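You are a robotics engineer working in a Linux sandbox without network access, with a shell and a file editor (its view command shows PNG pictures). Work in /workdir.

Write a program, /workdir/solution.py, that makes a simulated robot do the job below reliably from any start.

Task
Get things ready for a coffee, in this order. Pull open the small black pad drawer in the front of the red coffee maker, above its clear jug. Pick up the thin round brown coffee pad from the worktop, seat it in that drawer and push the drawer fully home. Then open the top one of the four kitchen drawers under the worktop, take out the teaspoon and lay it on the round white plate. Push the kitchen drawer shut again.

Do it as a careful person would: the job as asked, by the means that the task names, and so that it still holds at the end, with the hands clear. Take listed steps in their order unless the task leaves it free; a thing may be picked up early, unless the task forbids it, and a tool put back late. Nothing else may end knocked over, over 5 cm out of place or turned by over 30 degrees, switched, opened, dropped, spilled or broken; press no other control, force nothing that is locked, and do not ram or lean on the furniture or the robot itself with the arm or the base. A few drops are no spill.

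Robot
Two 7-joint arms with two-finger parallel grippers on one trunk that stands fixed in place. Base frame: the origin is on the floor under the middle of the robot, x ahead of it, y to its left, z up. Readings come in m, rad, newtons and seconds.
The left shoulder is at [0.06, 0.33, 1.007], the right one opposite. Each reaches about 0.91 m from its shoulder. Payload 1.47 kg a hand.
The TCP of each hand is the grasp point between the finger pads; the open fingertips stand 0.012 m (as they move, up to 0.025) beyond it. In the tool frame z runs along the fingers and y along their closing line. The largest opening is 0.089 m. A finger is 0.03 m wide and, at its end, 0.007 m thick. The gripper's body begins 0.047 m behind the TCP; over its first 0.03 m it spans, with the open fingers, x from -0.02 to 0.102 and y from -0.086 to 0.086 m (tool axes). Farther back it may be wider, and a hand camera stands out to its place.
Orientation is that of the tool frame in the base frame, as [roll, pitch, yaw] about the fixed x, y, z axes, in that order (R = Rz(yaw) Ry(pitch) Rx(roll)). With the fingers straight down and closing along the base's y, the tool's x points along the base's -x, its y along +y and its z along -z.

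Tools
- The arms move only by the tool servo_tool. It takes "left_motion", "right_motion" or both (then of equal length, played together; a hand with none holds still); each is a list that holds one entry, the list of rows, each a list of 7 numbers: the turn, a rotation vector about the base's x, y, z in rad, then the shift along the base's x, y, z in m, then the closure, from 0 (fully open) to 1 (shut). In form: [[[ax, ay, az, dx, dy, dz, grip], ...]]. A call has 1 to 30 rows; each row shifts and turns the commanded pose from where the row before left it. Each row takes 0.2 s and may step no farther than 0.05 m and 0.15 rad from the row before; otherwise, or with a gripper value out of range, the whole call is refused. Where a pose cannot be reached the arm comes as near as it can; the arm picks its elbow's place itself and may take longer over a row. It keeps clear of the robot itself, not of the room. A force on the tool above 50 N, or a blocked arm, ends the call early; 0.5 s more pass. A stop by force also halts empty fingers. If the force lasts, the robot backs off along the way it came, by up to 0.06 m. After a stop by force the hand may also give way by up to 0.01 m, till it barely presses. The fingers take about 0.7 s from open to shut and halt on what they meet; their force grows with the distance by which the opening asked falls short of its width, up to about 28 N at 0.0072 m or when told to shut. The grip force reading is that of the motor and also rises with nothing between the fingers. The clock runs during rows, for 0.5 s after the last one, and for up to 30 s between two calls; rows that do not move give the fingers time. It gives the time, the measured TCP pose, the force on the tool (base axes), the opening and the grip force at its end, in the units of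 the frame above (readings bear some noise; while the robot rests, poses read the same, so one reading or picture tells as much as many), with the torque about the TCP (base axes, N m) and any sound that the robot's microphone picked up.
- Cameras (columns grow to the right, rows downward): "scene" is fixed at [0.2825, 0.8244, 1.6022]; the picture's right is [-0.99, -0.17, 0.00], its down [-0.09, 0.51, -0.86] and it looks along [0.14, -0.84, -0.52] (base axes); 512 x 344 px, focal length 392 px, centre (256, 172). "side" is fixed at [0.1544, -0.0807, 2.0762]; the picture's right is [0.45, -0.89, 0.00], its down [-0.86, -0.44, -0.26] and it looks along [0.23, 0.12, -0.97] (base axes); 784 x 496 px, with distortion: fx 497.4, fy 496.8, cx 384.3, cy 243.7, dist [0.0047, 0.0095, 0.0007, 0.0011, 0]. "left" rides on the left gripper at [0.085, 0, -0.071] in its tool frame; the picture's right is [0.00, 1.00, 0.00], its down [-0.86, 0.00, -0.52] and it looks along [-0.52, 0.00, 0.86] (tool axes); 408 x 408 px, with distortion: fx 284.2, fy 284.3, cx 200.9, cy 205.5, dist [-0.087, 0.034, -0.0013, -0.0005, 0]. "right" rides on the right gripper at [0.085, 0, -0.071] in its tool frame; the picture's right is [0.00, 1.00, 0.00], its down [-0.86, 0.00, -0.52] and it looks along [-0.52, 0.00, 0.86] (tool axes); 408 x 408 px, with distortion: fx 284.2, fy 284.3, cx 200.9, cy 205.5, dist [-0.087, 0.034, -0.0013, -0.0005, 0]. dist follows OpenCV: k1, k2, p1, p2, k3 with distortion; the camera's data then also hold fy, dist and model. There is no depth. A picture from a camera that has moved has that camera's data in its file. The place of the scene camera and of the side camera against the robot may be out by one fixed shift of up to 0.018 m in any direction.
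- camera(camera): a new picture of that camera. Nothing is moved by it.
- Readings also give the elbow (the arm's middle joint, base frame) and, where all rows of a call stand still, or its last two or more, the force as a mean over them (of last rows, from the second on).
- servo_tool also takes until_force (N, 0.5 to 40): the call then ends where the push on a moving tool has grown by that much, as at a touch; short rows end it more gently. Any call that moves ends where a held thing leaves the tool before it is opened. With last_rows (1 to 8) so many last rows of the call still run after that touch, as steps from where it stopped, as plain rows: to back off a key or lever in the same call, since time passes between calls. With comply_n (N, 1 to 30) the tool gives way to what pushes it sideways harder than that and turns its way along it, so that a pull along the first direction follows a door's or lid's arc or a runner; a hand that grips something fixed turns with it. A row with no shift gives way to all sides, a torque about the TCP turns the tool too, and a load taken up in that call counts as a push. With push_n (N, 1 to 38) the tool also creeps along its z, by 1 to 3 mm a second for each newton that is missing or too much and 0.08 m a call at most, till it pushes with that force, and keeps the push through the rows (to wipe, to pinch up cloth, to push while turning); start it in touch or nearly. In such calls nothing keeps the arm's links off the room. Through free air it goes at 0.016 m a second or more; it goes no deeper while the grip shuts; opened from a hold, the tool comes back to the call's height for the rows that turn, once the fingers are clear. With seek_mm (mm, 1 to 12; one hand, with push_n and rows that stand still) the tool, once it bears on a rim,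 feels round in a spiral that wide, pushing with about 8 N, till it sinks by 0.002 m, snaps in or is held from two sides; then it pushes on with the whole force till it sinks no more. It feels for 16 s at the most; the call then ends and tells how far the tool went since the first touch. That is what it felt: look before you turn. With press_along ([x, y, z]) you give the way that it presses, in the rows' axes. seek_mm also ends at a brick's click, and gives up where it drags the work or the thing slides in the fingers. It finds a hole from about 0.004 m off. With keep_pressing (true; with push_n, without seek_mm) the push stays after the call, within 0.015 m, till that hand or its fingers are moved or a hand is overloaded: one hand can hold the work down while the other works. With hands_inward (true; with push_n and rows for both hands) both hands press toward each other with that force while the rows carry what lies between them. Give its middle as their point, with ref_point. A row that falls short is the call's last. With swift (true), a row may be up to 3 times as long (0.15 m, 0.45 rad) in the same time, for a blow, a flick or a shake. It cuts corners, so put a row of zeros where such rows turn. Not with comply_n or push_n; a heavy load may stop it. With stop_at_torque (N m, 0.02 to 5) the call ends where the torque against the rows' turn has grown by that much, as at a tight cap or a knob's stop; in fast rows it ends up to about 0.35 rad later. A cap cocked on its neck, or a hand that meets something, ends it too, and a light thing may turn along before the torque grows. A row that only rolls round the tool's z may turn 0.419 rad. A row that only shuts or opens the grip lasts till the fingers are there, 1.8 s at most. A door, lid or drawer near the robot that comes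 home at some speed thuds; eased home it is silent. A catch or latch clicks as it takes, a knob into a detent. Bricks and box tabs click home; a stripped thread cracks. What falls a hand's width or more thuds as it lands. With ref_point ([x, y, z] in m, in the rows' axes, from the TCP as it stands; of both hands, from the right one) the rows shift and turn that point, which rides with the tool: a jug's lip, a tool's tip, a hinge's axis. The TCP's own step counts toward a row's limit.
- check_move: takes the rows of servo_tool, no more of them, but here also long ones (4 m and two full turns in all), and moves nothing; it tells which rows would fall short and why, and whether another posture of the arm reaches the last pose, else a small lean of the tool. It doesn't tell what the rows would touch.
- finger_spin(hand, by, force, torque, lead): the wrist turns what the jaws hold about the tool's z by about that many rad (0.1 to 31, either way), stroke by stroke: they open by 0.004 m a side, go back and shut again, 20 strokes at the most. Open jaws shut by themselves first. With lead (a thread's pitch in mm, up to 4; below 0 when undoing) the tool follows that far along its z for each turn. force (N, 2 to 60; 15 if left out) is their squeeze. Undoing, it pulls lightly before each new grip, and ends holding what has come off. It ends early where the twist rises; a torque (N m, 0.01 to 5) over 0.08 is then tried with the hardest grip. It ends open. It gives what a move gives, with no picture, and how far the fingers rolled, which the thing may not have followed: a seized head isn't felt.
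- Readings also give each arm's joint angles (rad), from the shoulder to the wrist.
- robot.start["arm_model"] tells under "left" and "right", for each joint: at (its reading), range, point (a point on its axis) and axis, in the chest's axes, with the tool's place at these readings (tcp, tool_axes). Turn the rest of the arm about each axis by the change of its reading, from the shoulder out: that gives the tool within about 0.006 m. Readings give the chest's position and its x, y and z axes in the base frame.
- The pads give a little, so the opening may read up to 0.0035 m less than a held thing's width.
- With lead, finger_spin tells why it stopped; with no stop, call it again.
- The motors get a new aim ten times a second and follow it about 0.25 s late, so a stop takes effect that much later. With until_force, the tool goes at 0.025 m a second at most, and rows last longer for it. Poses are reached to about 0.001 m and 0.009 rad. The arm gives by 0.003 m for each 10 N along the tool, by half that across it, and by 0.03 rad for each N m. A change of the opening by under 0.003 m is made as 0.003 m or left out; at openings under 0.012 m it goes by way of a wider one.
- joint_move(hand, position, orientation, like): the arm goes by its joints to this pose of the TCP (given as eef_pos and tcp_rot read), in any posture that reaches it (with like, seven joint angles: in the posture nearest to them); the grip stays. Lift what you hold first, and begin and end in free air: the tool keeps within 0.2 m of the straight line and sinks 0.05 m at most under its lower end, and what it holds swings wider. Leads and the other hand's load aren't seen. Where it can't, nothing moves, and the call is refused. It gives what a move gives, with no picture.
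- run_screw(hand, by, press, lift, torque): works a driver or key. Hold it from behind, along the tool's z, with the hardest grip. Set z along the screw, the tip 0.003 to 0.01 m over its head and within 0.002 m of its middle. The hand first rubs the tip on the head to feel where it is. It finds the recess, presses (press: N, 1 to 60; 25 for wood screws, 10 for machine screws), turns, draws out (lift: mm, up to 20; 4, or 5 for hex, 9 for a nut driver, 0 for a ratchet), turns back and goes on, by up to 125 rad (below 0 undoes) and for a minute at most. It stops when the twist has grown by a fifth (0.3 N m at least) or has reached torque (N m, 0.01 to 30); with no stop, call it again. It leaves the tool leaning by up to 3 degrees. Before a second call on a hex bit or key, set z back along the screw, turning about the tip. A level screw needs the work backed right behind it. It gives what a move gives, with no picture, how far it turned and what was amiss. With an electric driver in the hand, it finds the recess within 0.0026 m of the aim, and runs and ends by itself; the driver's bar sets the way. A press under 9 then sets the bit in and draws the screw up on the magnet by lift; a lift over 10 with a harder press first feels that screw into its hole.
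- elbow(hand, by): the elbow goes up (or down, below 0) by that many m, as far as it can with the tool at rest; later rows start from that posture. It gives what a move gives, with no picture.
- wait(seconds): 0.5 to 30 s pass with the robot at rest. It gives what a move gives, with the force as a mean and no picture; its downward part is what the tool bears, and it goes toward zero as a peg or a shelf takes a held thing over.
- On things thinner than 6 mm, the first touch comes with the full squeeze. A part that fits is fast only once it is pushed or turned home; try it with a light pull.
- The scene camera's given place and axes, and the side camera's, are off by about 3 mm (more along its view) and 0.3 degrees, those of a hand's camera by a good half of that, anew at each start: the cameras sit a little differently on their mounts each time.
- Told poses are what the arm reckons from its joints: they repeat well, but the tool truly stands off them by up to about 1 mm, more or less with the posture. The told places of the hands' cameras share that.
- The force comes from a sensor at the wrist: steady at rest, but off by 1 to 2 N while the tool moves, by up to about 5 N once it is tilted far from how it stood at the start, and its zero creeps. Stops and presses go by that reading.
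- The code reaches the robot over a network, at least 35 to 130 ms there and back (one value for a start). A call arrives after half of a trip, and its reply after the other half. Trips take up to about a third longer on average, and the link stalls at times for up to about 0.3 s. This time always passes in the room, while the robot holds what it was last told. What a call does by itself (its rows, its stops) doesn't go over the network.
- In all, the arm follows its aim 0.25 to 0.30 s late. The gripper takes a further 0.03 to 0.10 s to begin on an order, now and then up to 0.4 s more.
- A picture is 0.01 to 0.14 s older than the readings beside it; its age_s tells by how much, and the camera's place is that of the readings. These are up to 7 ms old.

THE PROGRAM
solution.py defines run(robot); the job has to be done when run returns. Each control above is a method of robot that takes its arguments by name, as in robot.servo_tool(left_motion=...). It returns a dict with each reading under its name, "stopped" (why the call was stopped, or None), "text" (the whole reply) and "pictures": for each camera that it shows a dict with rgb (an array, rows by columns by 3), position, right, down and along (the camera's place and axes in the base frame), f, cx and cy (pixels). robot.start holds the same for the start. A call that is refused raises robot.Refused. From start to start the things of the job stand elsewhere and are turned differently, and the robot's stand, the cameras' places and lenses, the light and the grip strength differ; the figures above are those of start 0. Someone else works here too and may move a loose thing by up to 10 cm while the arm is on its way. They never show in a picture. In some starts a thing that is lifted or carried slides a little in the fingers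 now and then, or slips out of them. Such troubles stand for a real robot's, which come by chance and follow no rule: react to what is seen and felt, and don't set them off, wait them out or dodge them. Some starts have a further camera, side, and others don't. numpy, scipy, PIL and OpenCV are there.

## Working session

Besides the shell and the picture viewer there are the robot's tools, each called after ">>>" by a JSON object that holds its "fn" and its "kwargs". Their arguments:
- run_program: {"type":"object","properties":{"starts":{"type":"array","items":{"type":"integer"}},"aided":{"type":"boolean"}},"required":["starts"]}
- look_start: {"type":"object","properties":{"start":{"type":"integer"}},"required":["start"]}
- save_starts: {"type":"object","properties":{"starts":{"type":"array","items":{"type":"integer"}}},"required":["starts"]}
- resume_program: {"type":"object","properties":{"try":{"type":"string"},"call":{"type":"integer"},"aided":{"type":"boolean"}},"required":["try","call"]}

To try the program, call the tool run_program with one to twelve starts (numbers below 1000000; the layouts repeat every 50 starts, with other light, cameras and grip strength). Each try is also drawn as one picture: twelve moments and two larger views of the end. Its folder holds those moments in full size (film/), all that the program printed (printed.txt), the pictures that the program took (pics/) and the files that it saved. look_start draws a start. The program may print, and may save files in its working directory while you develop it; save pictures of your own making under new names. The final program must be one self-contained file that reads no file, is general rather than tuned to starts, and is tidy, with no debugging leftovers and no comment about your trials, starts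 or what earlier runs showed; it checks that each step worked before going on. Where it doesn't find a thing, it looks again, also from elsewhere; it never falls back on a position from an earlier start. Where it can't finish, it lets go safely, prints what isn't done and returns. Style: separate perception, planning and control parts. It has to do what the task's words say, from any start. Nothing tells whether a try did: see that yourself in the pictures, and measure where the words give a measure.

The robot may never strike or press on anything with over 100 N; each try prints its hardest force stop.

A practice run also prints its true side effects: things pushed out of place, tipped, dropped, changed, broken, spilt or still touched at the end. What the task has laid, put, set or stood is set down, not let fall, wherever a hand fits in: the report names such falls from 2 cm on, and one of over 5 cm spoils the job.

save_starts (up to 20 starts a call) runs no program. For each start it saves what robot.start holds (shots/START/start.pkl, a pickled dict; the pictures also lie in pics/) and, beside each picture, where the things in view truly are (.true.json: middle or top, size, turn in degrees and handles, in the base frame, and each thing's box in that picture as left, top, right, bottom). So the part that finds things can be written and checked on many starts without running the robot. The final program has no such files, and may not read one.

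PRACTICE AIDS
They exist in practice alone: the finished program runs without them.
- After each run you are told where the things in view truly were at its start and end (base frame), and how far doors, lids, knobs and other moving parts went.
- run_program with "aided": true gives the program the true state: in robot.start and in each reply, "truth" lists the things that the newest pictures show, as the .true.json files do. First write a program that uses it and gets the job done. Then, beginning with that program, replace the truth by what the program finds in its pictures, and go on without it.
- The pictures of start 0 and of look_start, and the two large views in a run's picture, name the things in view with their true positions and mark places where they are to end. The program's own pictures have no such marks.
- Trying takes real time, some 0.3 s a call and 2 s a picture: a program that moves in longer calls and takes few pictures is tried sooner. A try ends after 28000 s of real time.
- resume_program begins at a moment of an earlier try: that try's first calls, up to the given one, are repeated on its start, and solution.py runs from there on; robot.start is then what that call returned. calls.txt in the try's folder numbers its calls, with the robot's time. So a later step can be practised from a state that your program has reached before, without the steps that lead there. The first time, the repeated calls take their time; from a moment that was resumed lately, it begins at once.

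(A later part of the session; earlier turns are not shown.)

```bash
cd /workdir; ls; ls src dev; wc -l src/* dev/*; cat src/a_geometry.py src/b_shapes.py src/c_perception.py
```

```text
dev
pics
runs
shots
solution.py
src
start0
view
dev:
__pycache__
base.py
build.sh
cam.py
e1.py
e2.py
e3.py
e4.py
e5.py
e6.py
e7.py
e8.py
fake.py
hooks.py
lg.sh
lib.py
mont.py
pk.py
scene0.py
spoonplan.py
truth.py

src:
a_geometry.py
b_shapes.py
c_perception.py
d_planning.py
d_scene.py
d_spoon.py
e_control.py
    127 src/a_geometry.py
     65 src/b_shapes.py
     16 src/c_perception.py
    177 src/d_planning.py
    154 src/d_scene.py
    154 src/d_spoon.py
    141 src/e_control.py
      0 dev/__pycache__
     74 dev/base.py
      2 dev/build.sh
     27 dev/cam.py
     18 dev/e1.py
     35 dev/e2.py
     41 dev/e3.py
     23 dev/e4.py
     38 dev/e5.py
     18 dev/e6.py
     85 dev/e7.py
     17 dev/e8.py
     31 dev/fake.py
     35 dev/hooks.py
      2 dev/lg.sh
      5 dev/lib.py
     15 dev/mont.py
      9 dev/pk.py
     81 dev/scene0.py
     31 dev/spoonplan.py
     22 dev/truth.py
   1443 total
"""Get things ready for a coffee: a pad into the coffee maker, a teaspoon onto the plate.

Parts: geometry, the shapes of the things, perception, planning, control, the job.
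All lengths are in metres, angles in radians, places in the robot's base frame unless
a Frame is named.
"""
from collections import namedtuple
from dataclasses import dataclass, field, replace
from itertools import product

import cv2
import numpy as np
from scipy import ndimage, optimize
from scipy.spatial.transform import Rotation

# ======================================================================================
# Geometry
# ======================================================================================

HANDS = ("left", "right")
UP = np.array([0.0, 0.0, 1.0])
rad = np.radians


class Trouble(Exception):
    """A step could not be done."""


def turn(axis, angle):
    return Rotation.from_euler(axis, angle).as_matrix()


def tool_axes(heading, lean=0.0, roll=0.0):
    """Fingers down, tipped forward by lean towards heading, then rolled about themselves.

    With no roll they close across the heading and the camera trails behind them."""
    return turn("z", heading) @ turn("y", -lean) @ np.diag([-1.0, 1.0, -1.0]) @ turn("z", roll)


def bearing(vector):
    return float(np.arctan2(vector[1], vector[0]))


def towards(heading):
    return np.array([np.cos(heading), np.sin(heading), 0.0])


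def other_than(hand):
    return HANDS[1 - HANDS.index(hand)]


def wrapped(angle):
    return (angle + np.pi) % (2 * np.pi) - np.pi


class Pose(namedtuple("Pose", "position axes")):
    """Place and orientation of a tool."""

    def shifted(self, offset):
        return Pose(self.position + offset, self.axes)

    def backed(self, distance):
        return self.shifted(-distance * self.axes[:, 2])

    def turned(self, angle):
        """Turned about the upright line through the TCP."""
        return Pose(self.position, turn("z", angle) @ self.axes)

    def carry(self, points):
        """Where points that are given in the tool frame lie."""
        return self.position[..., None, :] + points @ self.axes.swapaxes(-1, -2)

    def gap_to(self, other):
        """The shift and the rotation vector that lead to the other pose."""
        return other.position - self.position, Rotation.from_matrix(other.axes @ self.axes.T).as_rotvec()


@dataclass(frozen=True)
class Frame:
    """An upright frame. For furniture and appliances x points into them, y to the left."""
    origin: np.ndarray
    heading: float

    @property
    def axes(self):
        cos, sin = np.cos(self.heading), np.sin(self.heading)
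        return np.array([[cos, -sin, 0.0], [sin, cos, 0.0], [0.0, 0.0, 1.0]])

    @property
    def inward(self):
        return self.axes[:, 0]

    def to_base(self, local):
        return self.origin + np.asarray(local, float) @ self.axes.T

    def to_local(self, points):
        return (np.asarray(points, float) - self.origin) @ self.axes

    def moved(self, local):
        return Frame(self.to_base(local), self.heading)


BASE = Frame(np.zeros(3), 0.0)


@dataclass(frozen=True)
class Box:
    """An obstacle. So many of the hand's balls, from the fingertips on, are free to meet it."""
    frame: Frame
    low: tuple
    high: tuple
    exempt: int = 0

    def distance(self, points):
        local = self.frame.to_local(points)
        beyond = np.maximum(np.subtract(self.low, local), local - self.high)
        return np.linalg.norm(np.maximum(beyond, 0), axis=-1) + np.minimum(beyond.max(axis=-1), 0)


def distances(points, boxes):
    """How far each ball's middle (second last axis) is from the nearest box that counts for it."""
    free = np.full(points.shape[:-1], np.inf)
    for box in boxes:
        free[..., box.exempt:] = np.minimum(free[..., box.exempt:], box.distance(points[..., box.exempt:, :]))
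    return free


# ======================================================================================
# Shapes: the build of the robot and of the things it handles (never their places)
# ======================================================================================

FULL_OPENING = 0.089
FINGER_HALF_WIDTH = 0.016
STAND_FRONT = 0.16
STAND = [Box(BASE, (-0.14, -0.47, 0.70), (STAND_FRONT, 0.47, 0.752)),
         Box(BASE, (-0.14, -0.04, 0.75), (-0.06, 0.04, 1.45)),
         Box(BASE, (-0.17, -0.13, 1.45), (0.03, 0.13, 1.65))]

# Kitchen units, from the upper front edge of the worktop.
WORKTOP_THICKNESS = 0.04
UNIT_SETBACK = 0.038
LOW_THINGS = 0.035
APPLIANCE_SETBACK, APPLIANCE_HEIGHT = 0.19, 0.26
CUPBOARD_SETBACK, CUPBOARD_HEIGHT = 0.25, 0.53

# Kitchen drawer, from the middle of its handle's bar.
BAR_RADIUS, BAR_HALF_SPAN = 0.006, 0.08
FRONT_FACE, FRONT_BACK, FRONT_TOP, FRONT_HALF_WIDTH = 0.041, 0.059, 0.072, 0.297
TRAY_FRONT, TRAY_BACK, TRAY_FLOOR, TRAY_RIM, TRAY_HALF_WIDTH = 0.071, 0.49, -0.037, 0.041, 0.25
DRAWER_TRAVEL = 0.46

# Coffee maker, from the worktop under the middle of its shut pad drawer (the basket).
MAKER_BASE = (-0.075, -0.1995, 0.0), (0.135, 0.0855, 0.03)
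MAKER_LID = (-0.061, -0.075, 0.217), (0.135, 0.075, 0.25)
MAKER_HEAD = (-0.057, -0.075, 0.161), (0.135, 0.075, 0.25)
MAKER_JUG = (-0.095, -0.05, 0.03), (0.06, 0.05, 0.137)
MAKER_TANK = (0.0, -0.19, 0.03), (0.135, 0.075, 0.2)
TAB_ROOT, TAB_END, TAB_WIDTH, TAB_HEIGHT = -0.055, -0.090, 0.04, 0.185
BASKET_FLOOR, BASKET_RIM, BASKET_HALF_WIDTH, BASKET_TRAVEL = 0.173, 0.2, 0.049, 0.115

PAD_RADIUS, PAD_THICKNESS = 0.033, 0.011
PLATE_RADIUS, PLATE_RIM, PLATE_FLOOR = 0.1, 0.022, 0.005
SPOON_LENGTH, SPOON_BOWL_LENGTH, SPOON_BOWL_WIDTH, SPOON_HEIGHT = 0.14, 0.046, 0.029, 0.008


def finger_reach(width):
    """How far the fingertips stand beyond the TCP at this opening."""
    return np.sqrt(0.055 ** 2 - (width / 2 - 0.0087) ** 2) - 0.0305


FINGERTIP_BALLS, FINGER_BALLS = 4, 10


def hand_balls(width):
    """Balls (x, y, z, radius) in the tool frame that outline a hand, from the fingertips up."""
    tip, half = finger_reach(width), width / 2
    knuckle = np.array([0.0, 0.045 + 0.4 * width, -0.042 - 0.27 * width, 0.009])
    half_hand = [(0.012, half + 0.003, tip - 0.004, 0.005), (-0.012, half + 0.003, tip - 0.004, 0.005),
                 (0.009, half + 0.007, tip - 0.018, 0.008), (-0.009, half + 0.007, tip - 0.018, 0.008),
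                 (0.0, half + 0.005, tip - 0.042, 0.015), knuckle,
                 (knuckle + (0.0, half + 0.009, tip - 0.045, 0.013)) / 2]
    for back in np.linspace(0.0, 0.078, 6):
        radius = 0.012 + 0.2 * back
        half_hand += [(x, 0.052 - 0.07 * back - radius, -0.06 - back, radius)
                      for x in (radius - 0.021 - 0.18 * back, 0.030 + 0.09 * back - radius)]
    half_hand += [(-0.052, 0.013, z, 0.006) for z in (-0.089, -0.103, -0.118)]
    camera = [(0.095, 0.0, -0.085, 0.0185), (0.07, 0.0, -0.105, 0.009), (0.05, 0.0, -0.118, 0.009), (0.03, 0.0, -0.105, 0.016)]
    wrist = [(0.0, 0.0, -0.165, 0.040), (0.0, 0.045, -0.17, 0.015), (0.0, 0.0, -0.19, 0.042),
             (0.0, 0.0, -0.22, 0.048), (0.0, 0.0, -0.255, 0.055)]
    return np.array([np.multiply(ball, (1, side, 1, 1)) for ball in half_hand for side in (1, -1)] + camera + wrist)


# ======================================================================================
# Perception: finding things in pictures
# ======================================================================================

class View:
    """A picture with the geometry of its camera."""

    def __init__(self, picture, camera):
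        self.camera, self.rgb = camera, picture["rgb"]
        self.eye = np.array(picture["position"], float)
        self.axes = np.array([picture["right"], picture["down"], picture["along"]], float)
        self.focal = np.array([picture["f"], picture.get("fy", picture["f"])], float)
        self.centre = np.array([picture["cx"], picture["cy"]], float)
        self.distortion = np.array(picture.get("dist", np.zeros(5)), float)

wc: dev/__pycache__: Is a directory
```

```bash
cd /workdir; cat src/d_planning.py src/d_scene.py
```

```text
# ======================================================================================
# Planning: postures and paths that are in reach and keep clear
# ======================================================================================

class Chain:
    """Kinematics of one arm, for many postures at once."""

    def __init__(self, start, hand):
        model = start["arm_model"][hand]
        chest, axes = np.array(start["chest position"]), np.array(start["chest axes"])
        self.rest = np.array(model["at"])
        self.points = np.array(model["point"]) @ axes + chest
        self.axes = np.array(model["axis"]) @ axes
        self.axes /= np.linalg.norm(self.axes, axis=1, keepdims=True)
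        self.tool = Pose(np.array(model["tcp"]) @ axes + chest, (np.array(model["tool_axes"]) @ axes).T)
        self.shoulder = self.points[0]
        self.skew = np.cross(np.eye(3)[None], self.axes[:, None])
        self.low, self.high = np.array(model["range"]).T
        self.high[3], self.low[5], self.high[5] = 2.85, -1.25, 2.7  # folded further, the arm meets itself

    def forward(self, postures):
        """Tool poses, and the points and axes of the joints."""
        angles = (postures - self.rest)[..., None, None]
        turns = np.eye(3) + np.sin(angles) * self.skew + (1 - np.cos(angles)) * (self.skew @ self.skew)
        rotation, shift = np.broadcast_to(np.eye(3), turns.shape[:-3] + (3, 3)), 0.0
        points, axes = [], []
        for joint in range(7):
            points.append(rotation @ self.points[joint] + shift)
            axes.append(rotation @ self.axes[joint])
            rotation = rotation @ turns[..., joint, :, :]
            shift = points[-1] - rotation @ self.points[joint]
        tool = Pose(rotation @ self.tool.position + shift, rotation @ self.tool.axes)
        return tool, np.stack(points, -2), np.stack(axes, -2)

    def solve(self, goals, postures, rounds):
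        """Move the joints by the least amount towards the goals, as the arm's own servo does."""
        for done in range(rounds + 1):
            tool, points, axes = self.forward(postures)
            twist = Rotation.from_matrix(goals.axes @ tool.axes.swapaxes(-1, -2)).as_rotvec()
            error = np.concatenate([goals.position - tool.position, 0.3 * twist], -1)
            if done == rounds:
                return postures, np.linalg.norm(error, axis=-1)
            jacobian = np.concatenate([np.cross(axes, tool.position[:, None] - points), 0.3 * axes], -1)
            gram = jacobian.swapaxes(-1, -2) @ jacobian + 1e-4 * np.eye(6)
            step = (jacobian @ np.linalg.solve(gram, error[..., None]))[..., 0]
            step *= np.minimum(1, 0.4 / (np.abs(step).max(-1, keepdims=True) + 1e-9))
            postures = np.clip(postures + step, self.low, self.high)

    def seeds(self, target, count, generator):
        """Assorted postures with the elbow high that face the target."""
        seeds = generator.normal([0, -0.1, 0, 1.7, 0, 1.2, 0], [0.6, 0.4, 0.7, 0.4, 0.8, 0.6, 0], (count, 7))
        seeds[:, 0] += bearing(target - self.shoulder) * np.sign(self.axes[0, 2])
        seeds[:, 6] = np.linspace(-2.6, 2.6, count)
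        return np.clip(seeds, self.low, self.high)

    def balls(self, postures, width):
        """Middles and radii of balls that cover the hand and the moving links."""
        tool, points, _ = self.forward(postures)
        hand = hand_balls(width)
        shoulder, elbow, wrist = points[..., 0, :], points[..., 3, :], points[..., 5, :]
        links = [wrist, 0.75 * wrist + 0.25 * elbow, 0.5 * (wrist + elbow), 0.25 * wrist + 0.75 * elbow,
                 elbow, 0.7 * elbow + 0.3 * shoulder]
        return (np.concatenate([tool.carry(hand[:, :3]), np.stack(links, -2)], -2),
                np.concatenate([hand[:, 3], [0.085, 0.075, 0.08, 0.09, 0.10, 0.085]]))

    def column(self):
        return Box(Frame(self.shoulder, 0.0), (-0.06, -0.06, -0.27), (0.06, 0.06, 0.05))


@dataclass
class Option:
    """One way to do a step: tool poses to pass in straight lines, and what speaks against it."""
    hand: str
    poses: list
    width: float
    penalty: float = 0.0
    notes: dict = field(default_factory=dict)


class Planner:
    """Ranks options, and finds joint routes to their first poses."""
    SEEDS = 9
    COMFORT = 0.03
    LINKS = 6  # the last balls are those of the links, the others the hand's

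    def __init__(self, start):
        self.chains = {hand: Chain(start, hand) for hand in HANDS}
        self.generator = np.random.default_rng(0)
        self.parked = {}

    def bearing_from(self, hand, point):
        return bearing(point - self.chains[hand].shoulder)

    def clearances(self, hand, postures, width, boxes, joints):
        """Free distance of each ball of the arm from the boxes, the stand and the other arm."""
        middles, radii = self.chains[hand].balls(postures, width)
        free = distances(middles, [*boxes, *STAND, *(chain.column() for chain in self.chains.values())])
        other = other_than(hand)
        others, sizes = self.chains[other].balls(joints[other], FULL_OPENING)
        for middle, size in zip(others, sizes):
            if size > 0.03:
                free = np.minimum(free, np.linalg.norm(middles - middle, axis=-1) - size - 0.02)
        free = np.minimum(free, np.linalg.norm(middles - others[:-self.LINKS].mean(0), axis=-1) - 0.13)
        return free - radii

    def rate(self, options, boxes, joints, from_here=False):
        """(cost, option, first posture) for every workable posture of one hand's options."""
        hand, chain = options[0].hand, self.chains[options[0].hand]
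        seeds = joints[hand][None]
        if not from_here:
            seeds = np.vstack([seeds, chain.seeds(options[0].poses[0].position, self.SEEDS, self.generator)])
        which = np.repeat(np.arange(len(options)), len(seeds))
        positions = np.array([[pose.position for pose in option.poses] for option in options])
        axes = np.array([[pose.axes for pose in option.poses] for option in options])
        postures, error = chain.solve(Pose(positions[which, 0], axes[which, 0]), np.tile(seeds, (len(options), 1)), 30)
        which, path = which[error < 5e-4], postures[error < 5e-4, None]
        for leg in range(positions.shape[1] - 1):
            shifts = positions[:, leg + 1] - positions[:, leg]
            twists = Rotation.from_matrix(axes[:, leg + 1] @ axes[:, leg].swapaxes(-1, -2)).as_rotvec()
            steps = 1 + int(max(np.linalg.norm(shifts, axis=1).max() / 0.025, np.linalg.norm(twists, axis=1).max() / 0.1))
            for share in np.linspace(0, 1, steps + 1)[1:]:
                if not len(which):
                    return []
                goals = Pose((positions[:, leg] + share * shifts)[which],
                             (Rotation.from_rotvec(share * twists).as_matrix() @ axes[:, leg])[which])
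                postures, error = chain.solve(goals, path[:, -1], 3)
                smooth = (error < 1e-3) & (np.abs(postures - path[:, -1]).max(1) < 0.35)
                which, path = which[smooth], np.concatenate([path, postures[:, None]], 1)[smooth]
        if not len(which):
            return []
        slack = np.minimum(path - chain.low, chain.high - path).min(1)
        free = self.clearances(hand, path, options[0].width, boxes, joints).min(1)
        travel = np.abs(path[:, 0] - joints[hand]) @ [1, 1, 0.7, 0.7, 0.4, 0.4, 0.25]
        tightness = np.square(np.maximum(0, 1 - free / self.COMFORT))
        cost = (3.0 * tightness[:, :-self.LINKS].max(1) + 3.0 * tightness[:, -self.LINKS:].sum(1)
                + 3.0 * np.square(np.maximum(0, 1 - slack / 0.4)).sum(1)
                + 3.0 * np.square(np.maximum(0, 1 - path[:, :, 3].min(1) / 0.9))
                + 0.25 * travel + 0.2 * np.abs(path[:, :, 2]).max(1))
        workable = (slack.min(1) > 0.08) & (free.min(1) > 0.002) & (path[:, :, 3].min(1) > 0.45)
        return [(cost[i] + options[which[i]].penalty, options[which[i]], path[i, 0]) for i in np.flatnonzero(workable)]

    def route(self, hand, goal, width, boxes, joints, roundabout=False):
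        """Postures that lead to the goal posture on a clear way, or None."""
        chain, start = self.chains[hand], joints[hand]
        wanted = np.minimum(self.clearances(hand, np.array([start, goal]), width, boxes, joints).min(0) - 0.005, 0.035)

        def clear(starts, goals):
            shares = np.linspace(0, 1, 25)[:, None, None]
            free = self.clearances(hand, starts + shares * (goals - starts), width, boxes, joints)
            return (free >= wanted).all(axis=(0, 2))

        if not roundabout and clear(start[None], goal[None])[0]:
            return [goal]
        for spread in (0.25, 0.5, 0.9)[roundabout:]:
            shares = self.generator.uniform(0, 1, (150, 7))
            vias = start + shares * (goal - start) + self.generator.normal(0, spread, (150, 7))
            vias = np.clip(vias, chain.low + 0.2, chain.high - 0.2)
            vias = vias[clear(start[None], vias)]
            vias = vias[clear(vias, goal[None])]
            if len(vias):
                lengths = np.linalg.norm(vias - start, axis=1) + np.linalg.norm(vias - goal, axis=1)
                return [vias[np.argmin(lengths)], goal]
        return None

    def ranked(self, options, boxes, joints, from_here=False):
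        """(option, first posture) for all that works, the best first. An idle arm counts as parked."""
        rated = []
        for hand, count in sorted({(option.hand, len(option.poses)) for option in options}):
            alike = [option for option in options if (option.hand, len(option.poses)) == (hand, count)]
            rated += self.rate(alike, boxes, {**joints, **self.parked, hand: joints[hand]}, from_here)
        return [entry[1:] for entry in sorted(rated, key=lambda entry: entry[0])]

    def holds(self, sketches, joints, count):
        """The holds of the best sketches that are in reach, each once."""
        return list(dict.fromkeys(option.notes["hold"] for option, _ in self.ranked(sketches, [], joints)))[:count]


@dataclass
class Scene:
    """What has been found so far."""
    kitchen: Frame
    maker: Frame = None
    handle: Frame = None
    basket_out: float = 0.0
    drawer_out: float = 0.0

    def basket(self):
        return self.maker.moved((-self.basket_out, 0, 0))

    def drawer(self):
        return self.handle.moved((-self.drawer_out, 0, 0))

    def obstacles(self, travelling=False):
        """While the arm travels, the fingers keep clear of everything as well."""
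        boxes = self.fixtures() + self.drawers()
        return [replace(box, exempt=0) for box in boxes] if travelling else boxes

    def fixtures(self):
        kitchen, wide = self.kitchen, FRONT_HALF_WIDTH
        boxes = [Box(kitchen, (0, -3, -WORKTOP_THICKNESS), (1, 3, 0), FINGERTIP_BALLS),
                 Box(kitchen, (0, -3, 0), (1, 3, LOW_THINGS), FINGER_BALLS),
                 Box(kitchen, (CUPBOARD_SETBACK, -3, CUPBOARD_HEIGHT), (1, 3, 2))]
        spans = [(-3, 3)]
        if self.maker:
            place = kitchen.to_local(self.maker.origin)[1]
            spans = [(-3, place - 0.3), (place + 0.3, 3)]
            boxes += [Box(self.maker, *part, FINGERTIP_BALLS) for part in (MAKER_BASE, MAKER_HEAD, MAKER_JUG, MAKER_TANK)]
        boxes += [Box(kitchen, (APPLIANCE_SETBACK, low, 0), (1, high, APPLIANCE_HEIGHT)) for low, high in spans]
        if self.handle is None:
            return boxes + [Box(kitchen, (-0.015, -3, -1), (1, 3, 0))]
        return boxes + [Box(self.handle, (-0.01, -3, -1), (1, -wide, FRONT_TOP)),
                        Box(self.handle, (-0.01, wide, -1), (1, 3, FRONT_TOP)),
                        Box(self.handle, (-0.01, -wide, -1), (1, wide, -FRONT_TOP - 0.04))]

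    def drawers(self):
        boxes, half, wide = [], BASKET_HALF_WIDTH, FRONT_HALF_WIDTH
        if self.maker:
            boxes.append(Box(self.basket(), (TAB_END, -half, BASKET_FLOOR - 0.005), (half, half, BASKET_RIM), FINGER_BALLS))
        if self.handle:
            parts = [((-BAR_RADIUS, -BAR_HALF_SPAN, -BAR_RADIUS), (FRONT_FACE, BAR_HALF_SPAN, BAR_RADIUS), 0),
                     ((FRONT_FACE, -wide, -FRONT_TOP), (FRONT_BACK, wide, FRONT_TOP), 0),
                     ((FRONT_BACK, -wide, -FRONT_TOP), (TRAY_FRONT, wide, TRAY_RIM), 0),
                     ((FRONT_BACK, -wide, -FRONT_TOP), (TRAY_BACK, -TRAY_HALF_WIDTH, TRAY_RIM), 0),
                     ((FRONT_BACK, TRAY_HALF_WIDTH, -FRONT_TOP), (TRAY_BACK, wide, TRAY_RIM), 0),
                     ((FRONT_BACK, -wide, -FRONT_TOP), (TRAY_BACK, wide, TRAY_FLOOR), FINGER_BALLS)]
            boxes += [Box(self.drawer(), *part) for part in parts]
        return boxes

    def drawer_room(self):
        """How far the kitchen drawer can come out before it nears the robot's own stand."""
        outs = np.arange(0.0, DRAWER_TRAVEL, 0.002)
        outline = [(FRONT_FACE, y, -FRONT_TOP) for y in np.linspace(-FRONT_HALF_WIDTH, FRONT_HALF_WIDTH, 61)]
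        free = [STAND[0].distance(self.handle.moved((-out, 0, 0)).to_base(outline)).min() > 0.008 for out in outs]
        return float(outs[np.argmin(free + [False]) - 1])


def lowest_corner(axes, width):
    """How far the lowest corner of the fingertips lies under their middle."""
    return FINGER_HALF_WIDTH * abs(axes[2, 0]) + width / 2 * abs(axes[2, 1])


def tips_at(point, axes, width):
    """The pose that has the middle of the fingertips at the point."""
    return Pose(np.asarray(point, float), axes).backed(finger_reach(width))


def parking_options(hand, shoulder):
    side = np.sign(shoulder[1])
    return [Option(hand, [Pose(shoulder + 0.3 * towards(side * rad(swing)) + 0.26 * UP, tool_axes(side * rad(swing), 0, rad(roll)))],
                   FULL_OPENING, abs(swing - 70) / 40) for swing, roll in product((50, 70, 90), (-90, 0, 90))]


def viewing_options(mounts, target, eyes, heading):
    """Poses that aim a hand's camera at the target from one of the eyes; earlier eyes are better."""
    options = []
    for (hand, mount), (rank, eye), roll in product(mounts.items(), enumerate(eyes), (0, -35, 35, 180, 145, -145)):
        along = (target - eye) / np.linalg.norm(target - eye)
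        right = np.cross(towards(heading) + 0.5 * UP, along)
        right /= np.linalg.norm(right)
        axes = np.column_stack([right, np.cross(along, right), along]) @ turn("z", rad(roll)) @ mount.axes.T
        options.append(Option(hand, [Pose(eye - axes @ mount.position, axes)], FULL_OPENING,
                              0.8 * rank + abs(np.sin(rad(roll)))))
    return options


def tab_options(scene, end):
    """Pinch the pad drawer's tab by its sides and slide it till it is that far out."""
    options = []
    for hand, lean, roll in product(HANDS, rad([45, 60, 75]), rad([0, 180])):
        tips = np.array([TAB_ROOT - 0.005 - FINGER_HALF_WIDTH * np.cos(lean), 0, TAB_HEIGHT - 0.012 * np.cos(lean)])
        first, last = (tips_at(scene.maker.to_base(tips - (out, 0, 0)), tool_axes(scene.maker.heading, lean, roll), TAB_WIDTH)
                       for out in (scene.basket_out, end))
        options.append(Option(hand, [first.backed(0.07), first, last, last.backed(0.06)], 0.062, abs(lean - rad(60))))
    return options


def pad_hold(point, heading, lean, roll):
    """The pose in which the fingers hold a level pad by its edge; the point is under the pad's middle."""
    axes = tool_axes(heading, lean, roll)
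    ahead = FINGER_HALF_WIDTH * np.cos(lean) * min(1.0, lean / rad(25)) * 0.75
    tips = point + (lowest_corner(axes, 0) + 0.001) * UP + ahead * towards(heading)
    return tips_at(tips, axes, 2 * PAD_RADIUS)


PAD_OPENING = 0.082
PAD_RELEASE = 0.0145  # over the basket's floor: deeper down, the fingers have no room to open


def pad_seat(scene, lean, roll, swing):
    return pad_hold(scene.basket().to_base((0, 0, BASKET_FLOOR + PAD_RELEASE)), scene.maker.heading + swing, lean, roll)


def pad_options(scene, pad, crowding):
    """Take the pad by its edge and carry it into the basket, nearly level.

    crowding(heading) tells how much stands in the way of fingers that close across that heading."""
    options = []
    clear = scene.basket().to_local(pad)
    clear = scene.basket().to_base((min(clear[0], -0.02), clear[1], BASKET_RIM + 0.025)) - pad
    for hand, roll, lean, tip, swing in product(HANDS, rad([0, 180]), rad([25, 35, 45, 55]), rad([0, 12]),
                                                rad([-75, -50, -25, 0, 25, 50, 75])):
        hold, seat = pad_hold(pad, scene.kitchen.heading + swing, lean - tip, roll), pad_seat(scene, lean, roll, 0.0)
        poses = [hold.shifted(0.08 * UP), hold, hold.shifted(0.08 * UP), Pose(hold.position + clear, seat.axes),
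                 seat.shifted(0.032 * UP), seat]
        options.append(Option(hand, poses, PAD_OPENING, 2 * tip + lean + 0.5 * abs(swing) + crowding(scene.kitchen.heading + swing),
                              dict(hold=(scene.kitchen.heading + swing, lean - tip, roll), seat=(lean, roll, 0.0))))
    return options


def handle_options(scene, end):
    """Take the drawer's handle from the front and slide it till it is that far out."""
    options = []
    for hand, lean, roll, swing in product(HANDS, rad([55, 65, 75]), rad([90, -90]), rad([-40, -20, 0, 20, 40])):
        axes = tool_axes(scene.handle.heading, lean, roll) @ turn("y", swing)
        first, last = (Pose(scene.handle.to_base((-out, 0, 0)), axes).backed(0.004) for out in (scene.drawer_out, end))
        options.append(Option(hand, [first.backed(0.07), first, last, last.backed(0.06)], 0.04, abs(swing)))
    return options


def rim_options(scene, end):
    """Take the upper edge of the drawer's front from above and slide it till it is that far out."""
    options = []
    for hand, lean, roll, along in product(HANDS, rad([-20, 0, 20]), rad([0, 180]), np.linspace(-0.18, 0.18, 7)):
        axes = tool_axes(scene.handle.heading + rad(90), lean, roll)
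        first, last = (Pose(scene.handle.to_base(((FRONT_FACE + FRONT_BACK) / 2 - out, along, FRONT_TOP + 0.006)), axes)
                       for out in (scene.drawer_out, end))
        options.append(Option(hand, [first.shifted(0.08 * UP), first, last, last.shifted(0.08 * UP)], 0.045,
                              1.5 * abs(lean) + 3 * abs(along)))
    return options
```

```bash
cd /workdir; cat src/d_spoon.py src/e_control.py
```

```text
SPOON_OPENING = 0.026
CARRY_HEIGHT = 0.045
SPOON_OUTLINE = np.array([(-0.066, 0, 0.01), (-0.02, 0, 0.01), (0.047, 0.012, 0.01), (0.047, -0.012, 0.01), (0.066, 0, 0.01)])
SHUT_TIP_CORNERS = np.array([(x, y, finger_reach(0.0)) for x in (-0.015, 0.015) for y in (-0.007, 0.007)])
TIGHTEST, ROOMY = 0.003, 0.02


def hand_clearance(poses, balls, boxes):
    return (distances(poses.carry(balls[:, :3]), boxes) - balls[:, 3]).min(-1)


def cramp(clearance):
    return np.square(np.maximum(0, 1 - clearance / ROOMY))


def stacked(poses):
    return Pose(np.array([pose.position for pose in poses]), np.array([pose.axes for pose in poses]))


def way_out(scene, pose, balls, turning=True):
    """Poses from one in the drawer up to the carrying height, on the clearest way; or None.

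    The hand rises level by level, and between levels may shift across the gap and turn."""
    first = pose.backed(0.016 / -pose.axes[2, 2])
    rise = max(0.001, scene.kitchen.origin[2] + CARRY_HEIGHT - first.carry(balls[:FINGERTIP_BALLS, :3])[:, 2].min())
    rises = np.linspace(0, rise, 2 + int(rise / 0.015))
    shifts, turns = np.arange(-44, 13) * 0.005, rad(np.arange(-9, 10) * 10 if turning else [0])
    axes = np.array([first.turned(angle).axes for angle in turns])
    effort = 0.004 * np.arange(-6, 7)[:, None] ** 2 + 0.08 * np.arange(-1, 2) ** 2
    boxes, costs = scene.obstacles(), []
    for level in rises:
        if costs:
            before = ndimage.grey_erosion(costs[-1], structure=-effort, mode="constant", cval=np.inf)
        else:
            before = np.where((shifts[:, None] == 0) & (turns == 0), 0.0, np.inf)
        cells = np.nonzero(np.isfinite(before))
        free = hand_clearance(Pose(first.position + level * UP + shifts[cells[0], None] * scene.kitchen.inward,
                                   axes[cells[1]]), balls, boxes)
        before[cells] += np.where(free > TIGHTEST, cramp(free), np.inf)
        if not np.isfinite(before).any():
            return None
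        costs.append(before)
    way, cell = [], np.unravel_index(costs[-1].argmin(), costs[-1].shape)
    for index in reversed(range(len(rises))):
        way.append(first.shifted(rises[index] * UP + shifts[cell[0]] * scene.kitchen.inward).turned(turns[cell[1]]))
        around = np.pad(costs[index - 1], ((6, 6), (1, 1)), constant_values=np.inf)[cell[0]:cell[0] + 13, cell[1]:cell[1] + 3]
        cell = np.add(cell, np.unravel_index((around + effort).argmin(), effort.shape)) - (6, 1)
    return [pose] + way[::-1]


class Pinch(namedtuple("Pinch", "along lean side roll twist")):
    """A hold on the spoon: so far from its middle, leaning along it and to its side.

    With a twist, the closing fingers first turn the spoon by that much."""

    def held(self, spoon):
        """Where the spoon lies once the fingers have shut on it."""
        return Frame(spoon.to_base((self.along, 0, 0)), spoon.heading + self.twist).moved((-self.along, 0, 0))

    def pose(self, held):
        axes = Rotation.from_rotvec(self.side * held.inward).as_matrix() @ tool_axes(held.heading, self.lean, self.roll)
        ahead = 0.6 * FINGER_HALF_WIDTH * np.cos(self.lean) * np.clip(self.lean / rad(25), -1, 1)
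        tips = (self.along + ahead, 0.005 * np.tan(self.side), lowest_corner(axes, SPOON_OPENING))
        return tips_at(held.to_base(tips), axes, SPOON_OPENING)

    def penalty(self):
        return 30 * abs(self.along + 0.012) + abs(self.lean) + 3 * abs(self.side) + 4 * abs(self.twist)


def pinch_sketches(scene, spoon, plate):
    """Pinches that the hand has room for, each with a rough way to the plate to judge the reach by."""
    pinches = [Pinch(*values) for values in product((-0.012, -0.028, 0.005), rad([0, -15, 15, -30, 30, -40, 40]),
                                                    rad([0, -10, 10, -20, 20]), rad([0, 180]), rad([0, -20, 20]))]
    poses = [pinch.pose(pinch.held(spoon)) for pinch in pinches]
    free = hand_clearance(stacked(poses), hand_balls(SPOON_OPENING), scene.obstacles())
    penalties = np.array([pinch.penalty() for pinch in pinches]) + 3 * cramp(free)
    options = []
    for index in [index for index in np.argsort(penalties) if free[index] > TIGHTEST][:60]:
        for hand, swing in product(HANDS, rad([-75, 0, 75])):
            laid = pinches[index].pose(Frame(plate, spoon.heading + swing))
            options.append(Option(hand, [poses[index], poses[index].shifted(0.2 * UP), laid], SPOON_OPENING,
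                                  penalties[index], dict(hold=pinches[index])))
    return options


def carrying_options(scene, spoon, pinch, plate):
    """Go in to the pinch and out again, and carry the spoon to the plate, never over the floor."""
    held = pinch.held(spoon)
    hold = pinch.pose(held)
    outline = (held.to_base(SPOON_OUTLINE) - hold.position) @ hold.axes
    way = way_out(scene, hold, np.vstack([hand_balls(SPOON_OPENING), np.column_stack([outline, np.zeros(len(outline))])]))
    if way is None:
        return []
    top, options = way[-1], []
    edge = scene.handle.to_local(top.position)
    if edge[0] < 0:
        edge[:2] = -0.01, np.clip(scene.handle.to_local(plate)[1], 0.08 - TRAY_HALF_WIDTH, TRAY_HALF_WIDTH - 0.08)
    for hand, swing in product(HANDS, rad(np.arange(-120, 121, 20))):
        heading = held.heading + hold.gap_to(top)[1][2] + swing
        laid = pinch.pose(Frame(plate, heading))
        carry = [Pose(scene.handle.to_base(edge), top.turned(swing / 2).axes), Pose(np.append(laid.position[:2], top.position[2]), laid.axes)]
        options.append(Option(hand, way[::-1] + way[1:] + carry + [laid], SPOON_OPENING, 0.3 * abs(swing),
                              dict(hold=pinch, way=way, carry=carry, heading=heading)))
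    return options


class Touch(namedtuple("Touch", "along heading roll")):
    """Shut fingertips that press on the spoon so far from its middle: on its flat end or in its bowl."""
    LEANS = rad(np.arange(-15, 70, 3) + 0.1)

    def pose(self, scene, spoon, balls, boxes):
        """The pose, leaning as the room demands, and its clearance."""
        axes = np.array([tool_axes(scene.kitchen.heading + self.heading, lean, self.roll) for lean in self.LEANS])
        corners = SHUT_TIP_CORNERS @ axes.swapaxes(1, 2)
        weights = np.exp((corners[..., 2].min(1, keepdims=True) - corners[..., 2]) / 0.002)[..., None]
        poses = Pose(spoon.to_base((self.along, 0, 0.003)) - (corners * weights).sum(1) / weights.sum(1), axes)
        free = hand_clearance(poses, balls, boxes)
        best = np.argmin(cramp(free) + 0.1 * np.abs(self.LEANS - rad(25)))
        return Pose(poses.position[best], axes[best]), free[best]


def touch_sketches(scene, spoon):
    """Ways to press on the spoon that the hand has room for; an edge of the fingertips is better than a corner."""
    balls, boxes, options = hand_balls(0.0), scene.obstacles(), []
    for touch in map(Touch._make, product((-0.054, 0.047), rad([0, -20, 20, -45, 45, -90, 90]), rad(np.arange(-165, 181, 15)))):
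        pose, free = touch.pose(scene, spoon, balls, boxes)
        penalty = 3 * cramp(free) + 0.5 * abs(touch.heading) + (0.5 if touch.along > 0 else abs(np.sin(2 * touch.roll)))
        if free > TIGHTEST:
            options += [Option(hand, [pose], 0.0, penalty, dict(hold=touch)) for hand in HANDS]
    return sorted(options, key=lambda option: option.penalty)[:160]


def dragging_options(scene, spoon, touch, plate):
    """Draw the spoon out from under the worktop, and towards the plate's side of the drawer."""
    drawer, balls, boxes = scene.drawer(), hand_balls(0.0), scene.obstacles()
    outline = drawer.to_local(spoon.to_base(SPOON_OUTLINE))
    middle = max(scene.drawer_out - 0.1, (scene.drawer_out + TRAY_FRONT) / 2)
    shift = drawer.axes @ (max(middle - outline[:, 0].mean(), TRAY_FRONT + 0.01 - outline[:, 0].min()),
                           0.25 * drawer.to_local(plate)[1] - outline[:, 1].mean(), 0)
    stroke = []
    for share in np.linspace(0, 1, 11):
        pose, free = touch.pose(scene, Frame(spoon.origin + share * shift, spoon.heading), balls, boxes)
        if free < TIGHTEST or stroke and np.linalg.norm(stroke[-1].gap_to(pose)[1]) > rad(20):
            break
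        stroke.append(pose)
    if (len(stroke) - 1) / 10 * np.linalg.norm(shift) < 0.015:
        return []
    ways = [way_out(scene, pose, balls, turning=False) for pose in (stroke[0], stroke[-1])]
    if not all(ways):
        return []
    return [Option(hand, ways[0][:0:-1] + stroke + ways[1][1:], 0.0, 0.0, dict(hold=touch, way=ways[0], stroke=stroke, back=ways[1]))
            for hand in HANDS]


# ======================================================================================
# Control: moving the arms and reading the sensors
# ======================================================================================

class Arms:
    """The robot's controls, in terms of poses."""
    FAST, SLOW, CREEP = 0.035, 0.012, 0.002  # length of a row

    def __init__(self, robot, chains):
        self.robot, self.chains, self.readings = robot, chains, robot.start
        self.closure = {hand: float(np.clip(1 - self.width(hand) / FULL_OPENING, 0, 1)) for hand in HANDS}

    def pose(self, hand):
        return Pose(np.array(self.readings[hand + "_eef_pos"]),
                    Rotation.from_euler("xyz", self.readings[hand + "_tcp_rot"]).as_matrix())

    def joints(self):
        return {hand: np.array(self.readings[hand + "_joint angles"]) for hand in HANDS}

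    def width(self, hand):
        return self.readings[hand + "_width"]

    def force(self, hand):
        return np.array(self.readings[hand + "_ft_force"])

    def view(self, camera):
        return View(self.robot.camera(camera=camera)["pictures"][camera], camera)

    def play(self, hand, rows, **limits):
        """Play rows of (turn, shift); tells whether all of them ran."""
        rows = [[*map(float, twist), *map(float, shift), self.closure[hand]] for twist, shift in rows]
        for first in range(0, len(rows), 30):
            self.readings = self.robot.servo_tool(**{hand + "_motion": [rows[first:first + 30]]}, **limits)
            if self.readings["stopped"]:
                return False
        return True

    def line(self, hand, *poses, step=FAST, **limits):
        """Move through the poses in straight lines; tells whether nothing stopped the move."""
        rows, here = [], self.pose(hand)
        for pose in poses:
            shift, twist = here.gap_to(pose)
            count = 1 + int(max(np.linalg.norm(shift) / step, np.linalg.norm(twist) / 0.12))
            rows += [(twist / count, shift / count)] * count
            here = pose
        return self.play(hand, rows, **limits)

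    def go(self, hand, *poses, step=FAST, width=None):
        """Move through free air, and make sure of arriving."""
        if width is not None and abs(width - self.width(hand)) > 0.002:
            self.set_width(hand, width)
        for leg in (poses, poses[-1:], poses[-1:]):
            if not self.line(hand, *leg, step=step):
                raise Trouble(f"the {hand} arm was stopped: {self.readings['stopped']}")
            shift, twist = self.pose(hand).gap_to(poses[-1])
            if np.linalg.norm(shift) < 0.003 and np.linalg.norm(twist) < 0.03:
                return
        if np.linalg.norm(shift) > 0.01 or np.linalg.norm(twist) > 0.08:
            raise Trouble(f"the {hand} arm fell short of its aim")

    def feel(self, hand, offset, force, step=CREEP):
        """Shift the tool until it meets that force; tells whether it did."""
        return not self.line(hand, self.pose(hand).shifted(offset), step=step, until_force=force)

    def set_width(self, hand, width):
        """Open or shut the fingers; gives the opening they came to."""
        self.closure[hand] = float(np.clip(1 - width / FULL_OPENING, 0, 1))
        self.play(hand, [(np.zeros(3), np.zeros(3))])
        return self.width(hand)

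    def travel(self, hand, route):
        """Follow a route of postures in short stages; tells whether the arm kept to it."""
        for goal in route:
            start = self.joints()[hand]
            stages = 1 + int(np.max(np.abs(goal - start) * [1, 1, 1, 1, 0.8, 0.8, 0.4]) / 0.8)
            for posture in np.linspace(start, goal, stages + 1)[1:]:
                tool = self.chains[hand].forward(posture)[0]
                try:
                    self.readings = self.robot.joint_move(
                        hand=hand, position=tool.position.tolist(), like=posture.tolist(),
                        orientation=Rotation.from_matrix(tool.axes).as_euler("xyz").tolist())
                except self.robot.Refused:
                    return False
                if self.readings["stopped"]:
                    raise Trouble(f"the {hand} arm was stopped on its way: {self.readings['stopped']}")
                if np.abs(self.joints()[hand] - posture).max() > 0.4:
                    return False
        return True


class Mover:
    """Brings one hand at a time to its work, while the other waits at the side."""

    def __init__(self, robot, scene):
        self.scene, self.planner = scene, Planner(robot.start)
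        self.arms = Arms(robot, self.planner.chains)
        self.mounts = {hand: self.mount(robot.start["pictures"][hand], self.arms.pose(hand)) for hand in HANDS}

    @staticmethod
    def mount(picture, tool):
        """The pose of a hand's camera in its tool frame."""
        axes = np.column_stack([picture["right"], picture["down"], picture["along"]])
        return Pose((picture["position"] - tool.position) @ tool.axes, tool.axes.T @ axes)

    def arrive(self, hand, posture):
        """Travel to the posture, by a new route if the arm does not keep to the first."""
        for attempt in range(3):
            route = self.planner.route(hand, posture, self.arms.width(hand), self.scene.obstacles(travelling=True),
                                       self.arms.joints(), roundabout=attempt > 0)
            if route is None:
                return False
            if self.arms.travel(hand, route):
                return True
        return False

    def park(self, hand):
        if hand in self.planner.parked and np.abs(self.arms.joints()[hand] - self.planner.parked[hand]).max() < 0.1:
            return
        options = parking_options(hand, self.planner.chains[hand].shoulder)
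        for _, posture in self.planner.ranked(options, self.scene.obstacles(travelling=True), self.arms.joints())[:8]:
            if self.arrive(hand, posture):
                self.planner.parked[hand] = self.arms.joints()[hand]
                return
        raise Trouble(f"the {hand} arm finds no way to the side")

    def begin(self, options, obstacles=None):
        """Go to the first pose of the best option and give that option, or None if none works."""
        for option, posture in self.planner.ranked(options, obstacles or self.scene.obstacles(), self.arms.joints())[:12]:
            self.park(other_than(option.hand))
            if self.arrive(option.hand, posture):
                self.arms.go(option.hand, option.poses[0], width=option.width)
                return option
        return None

    def view(self, target, eyes, hands=HANDS):
        """A hand camera's view of the target, or None if no hand gets to one of the eyes."""
        options = viewing_options({hand: self.mounts[hand] for hand in hands}, target, eyes, self.scene.kitchen.heading)
        option = self.begin(options, self.scene.obstacles(travelling=True))
        return self.arms.view(option.hand) if option else None
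```

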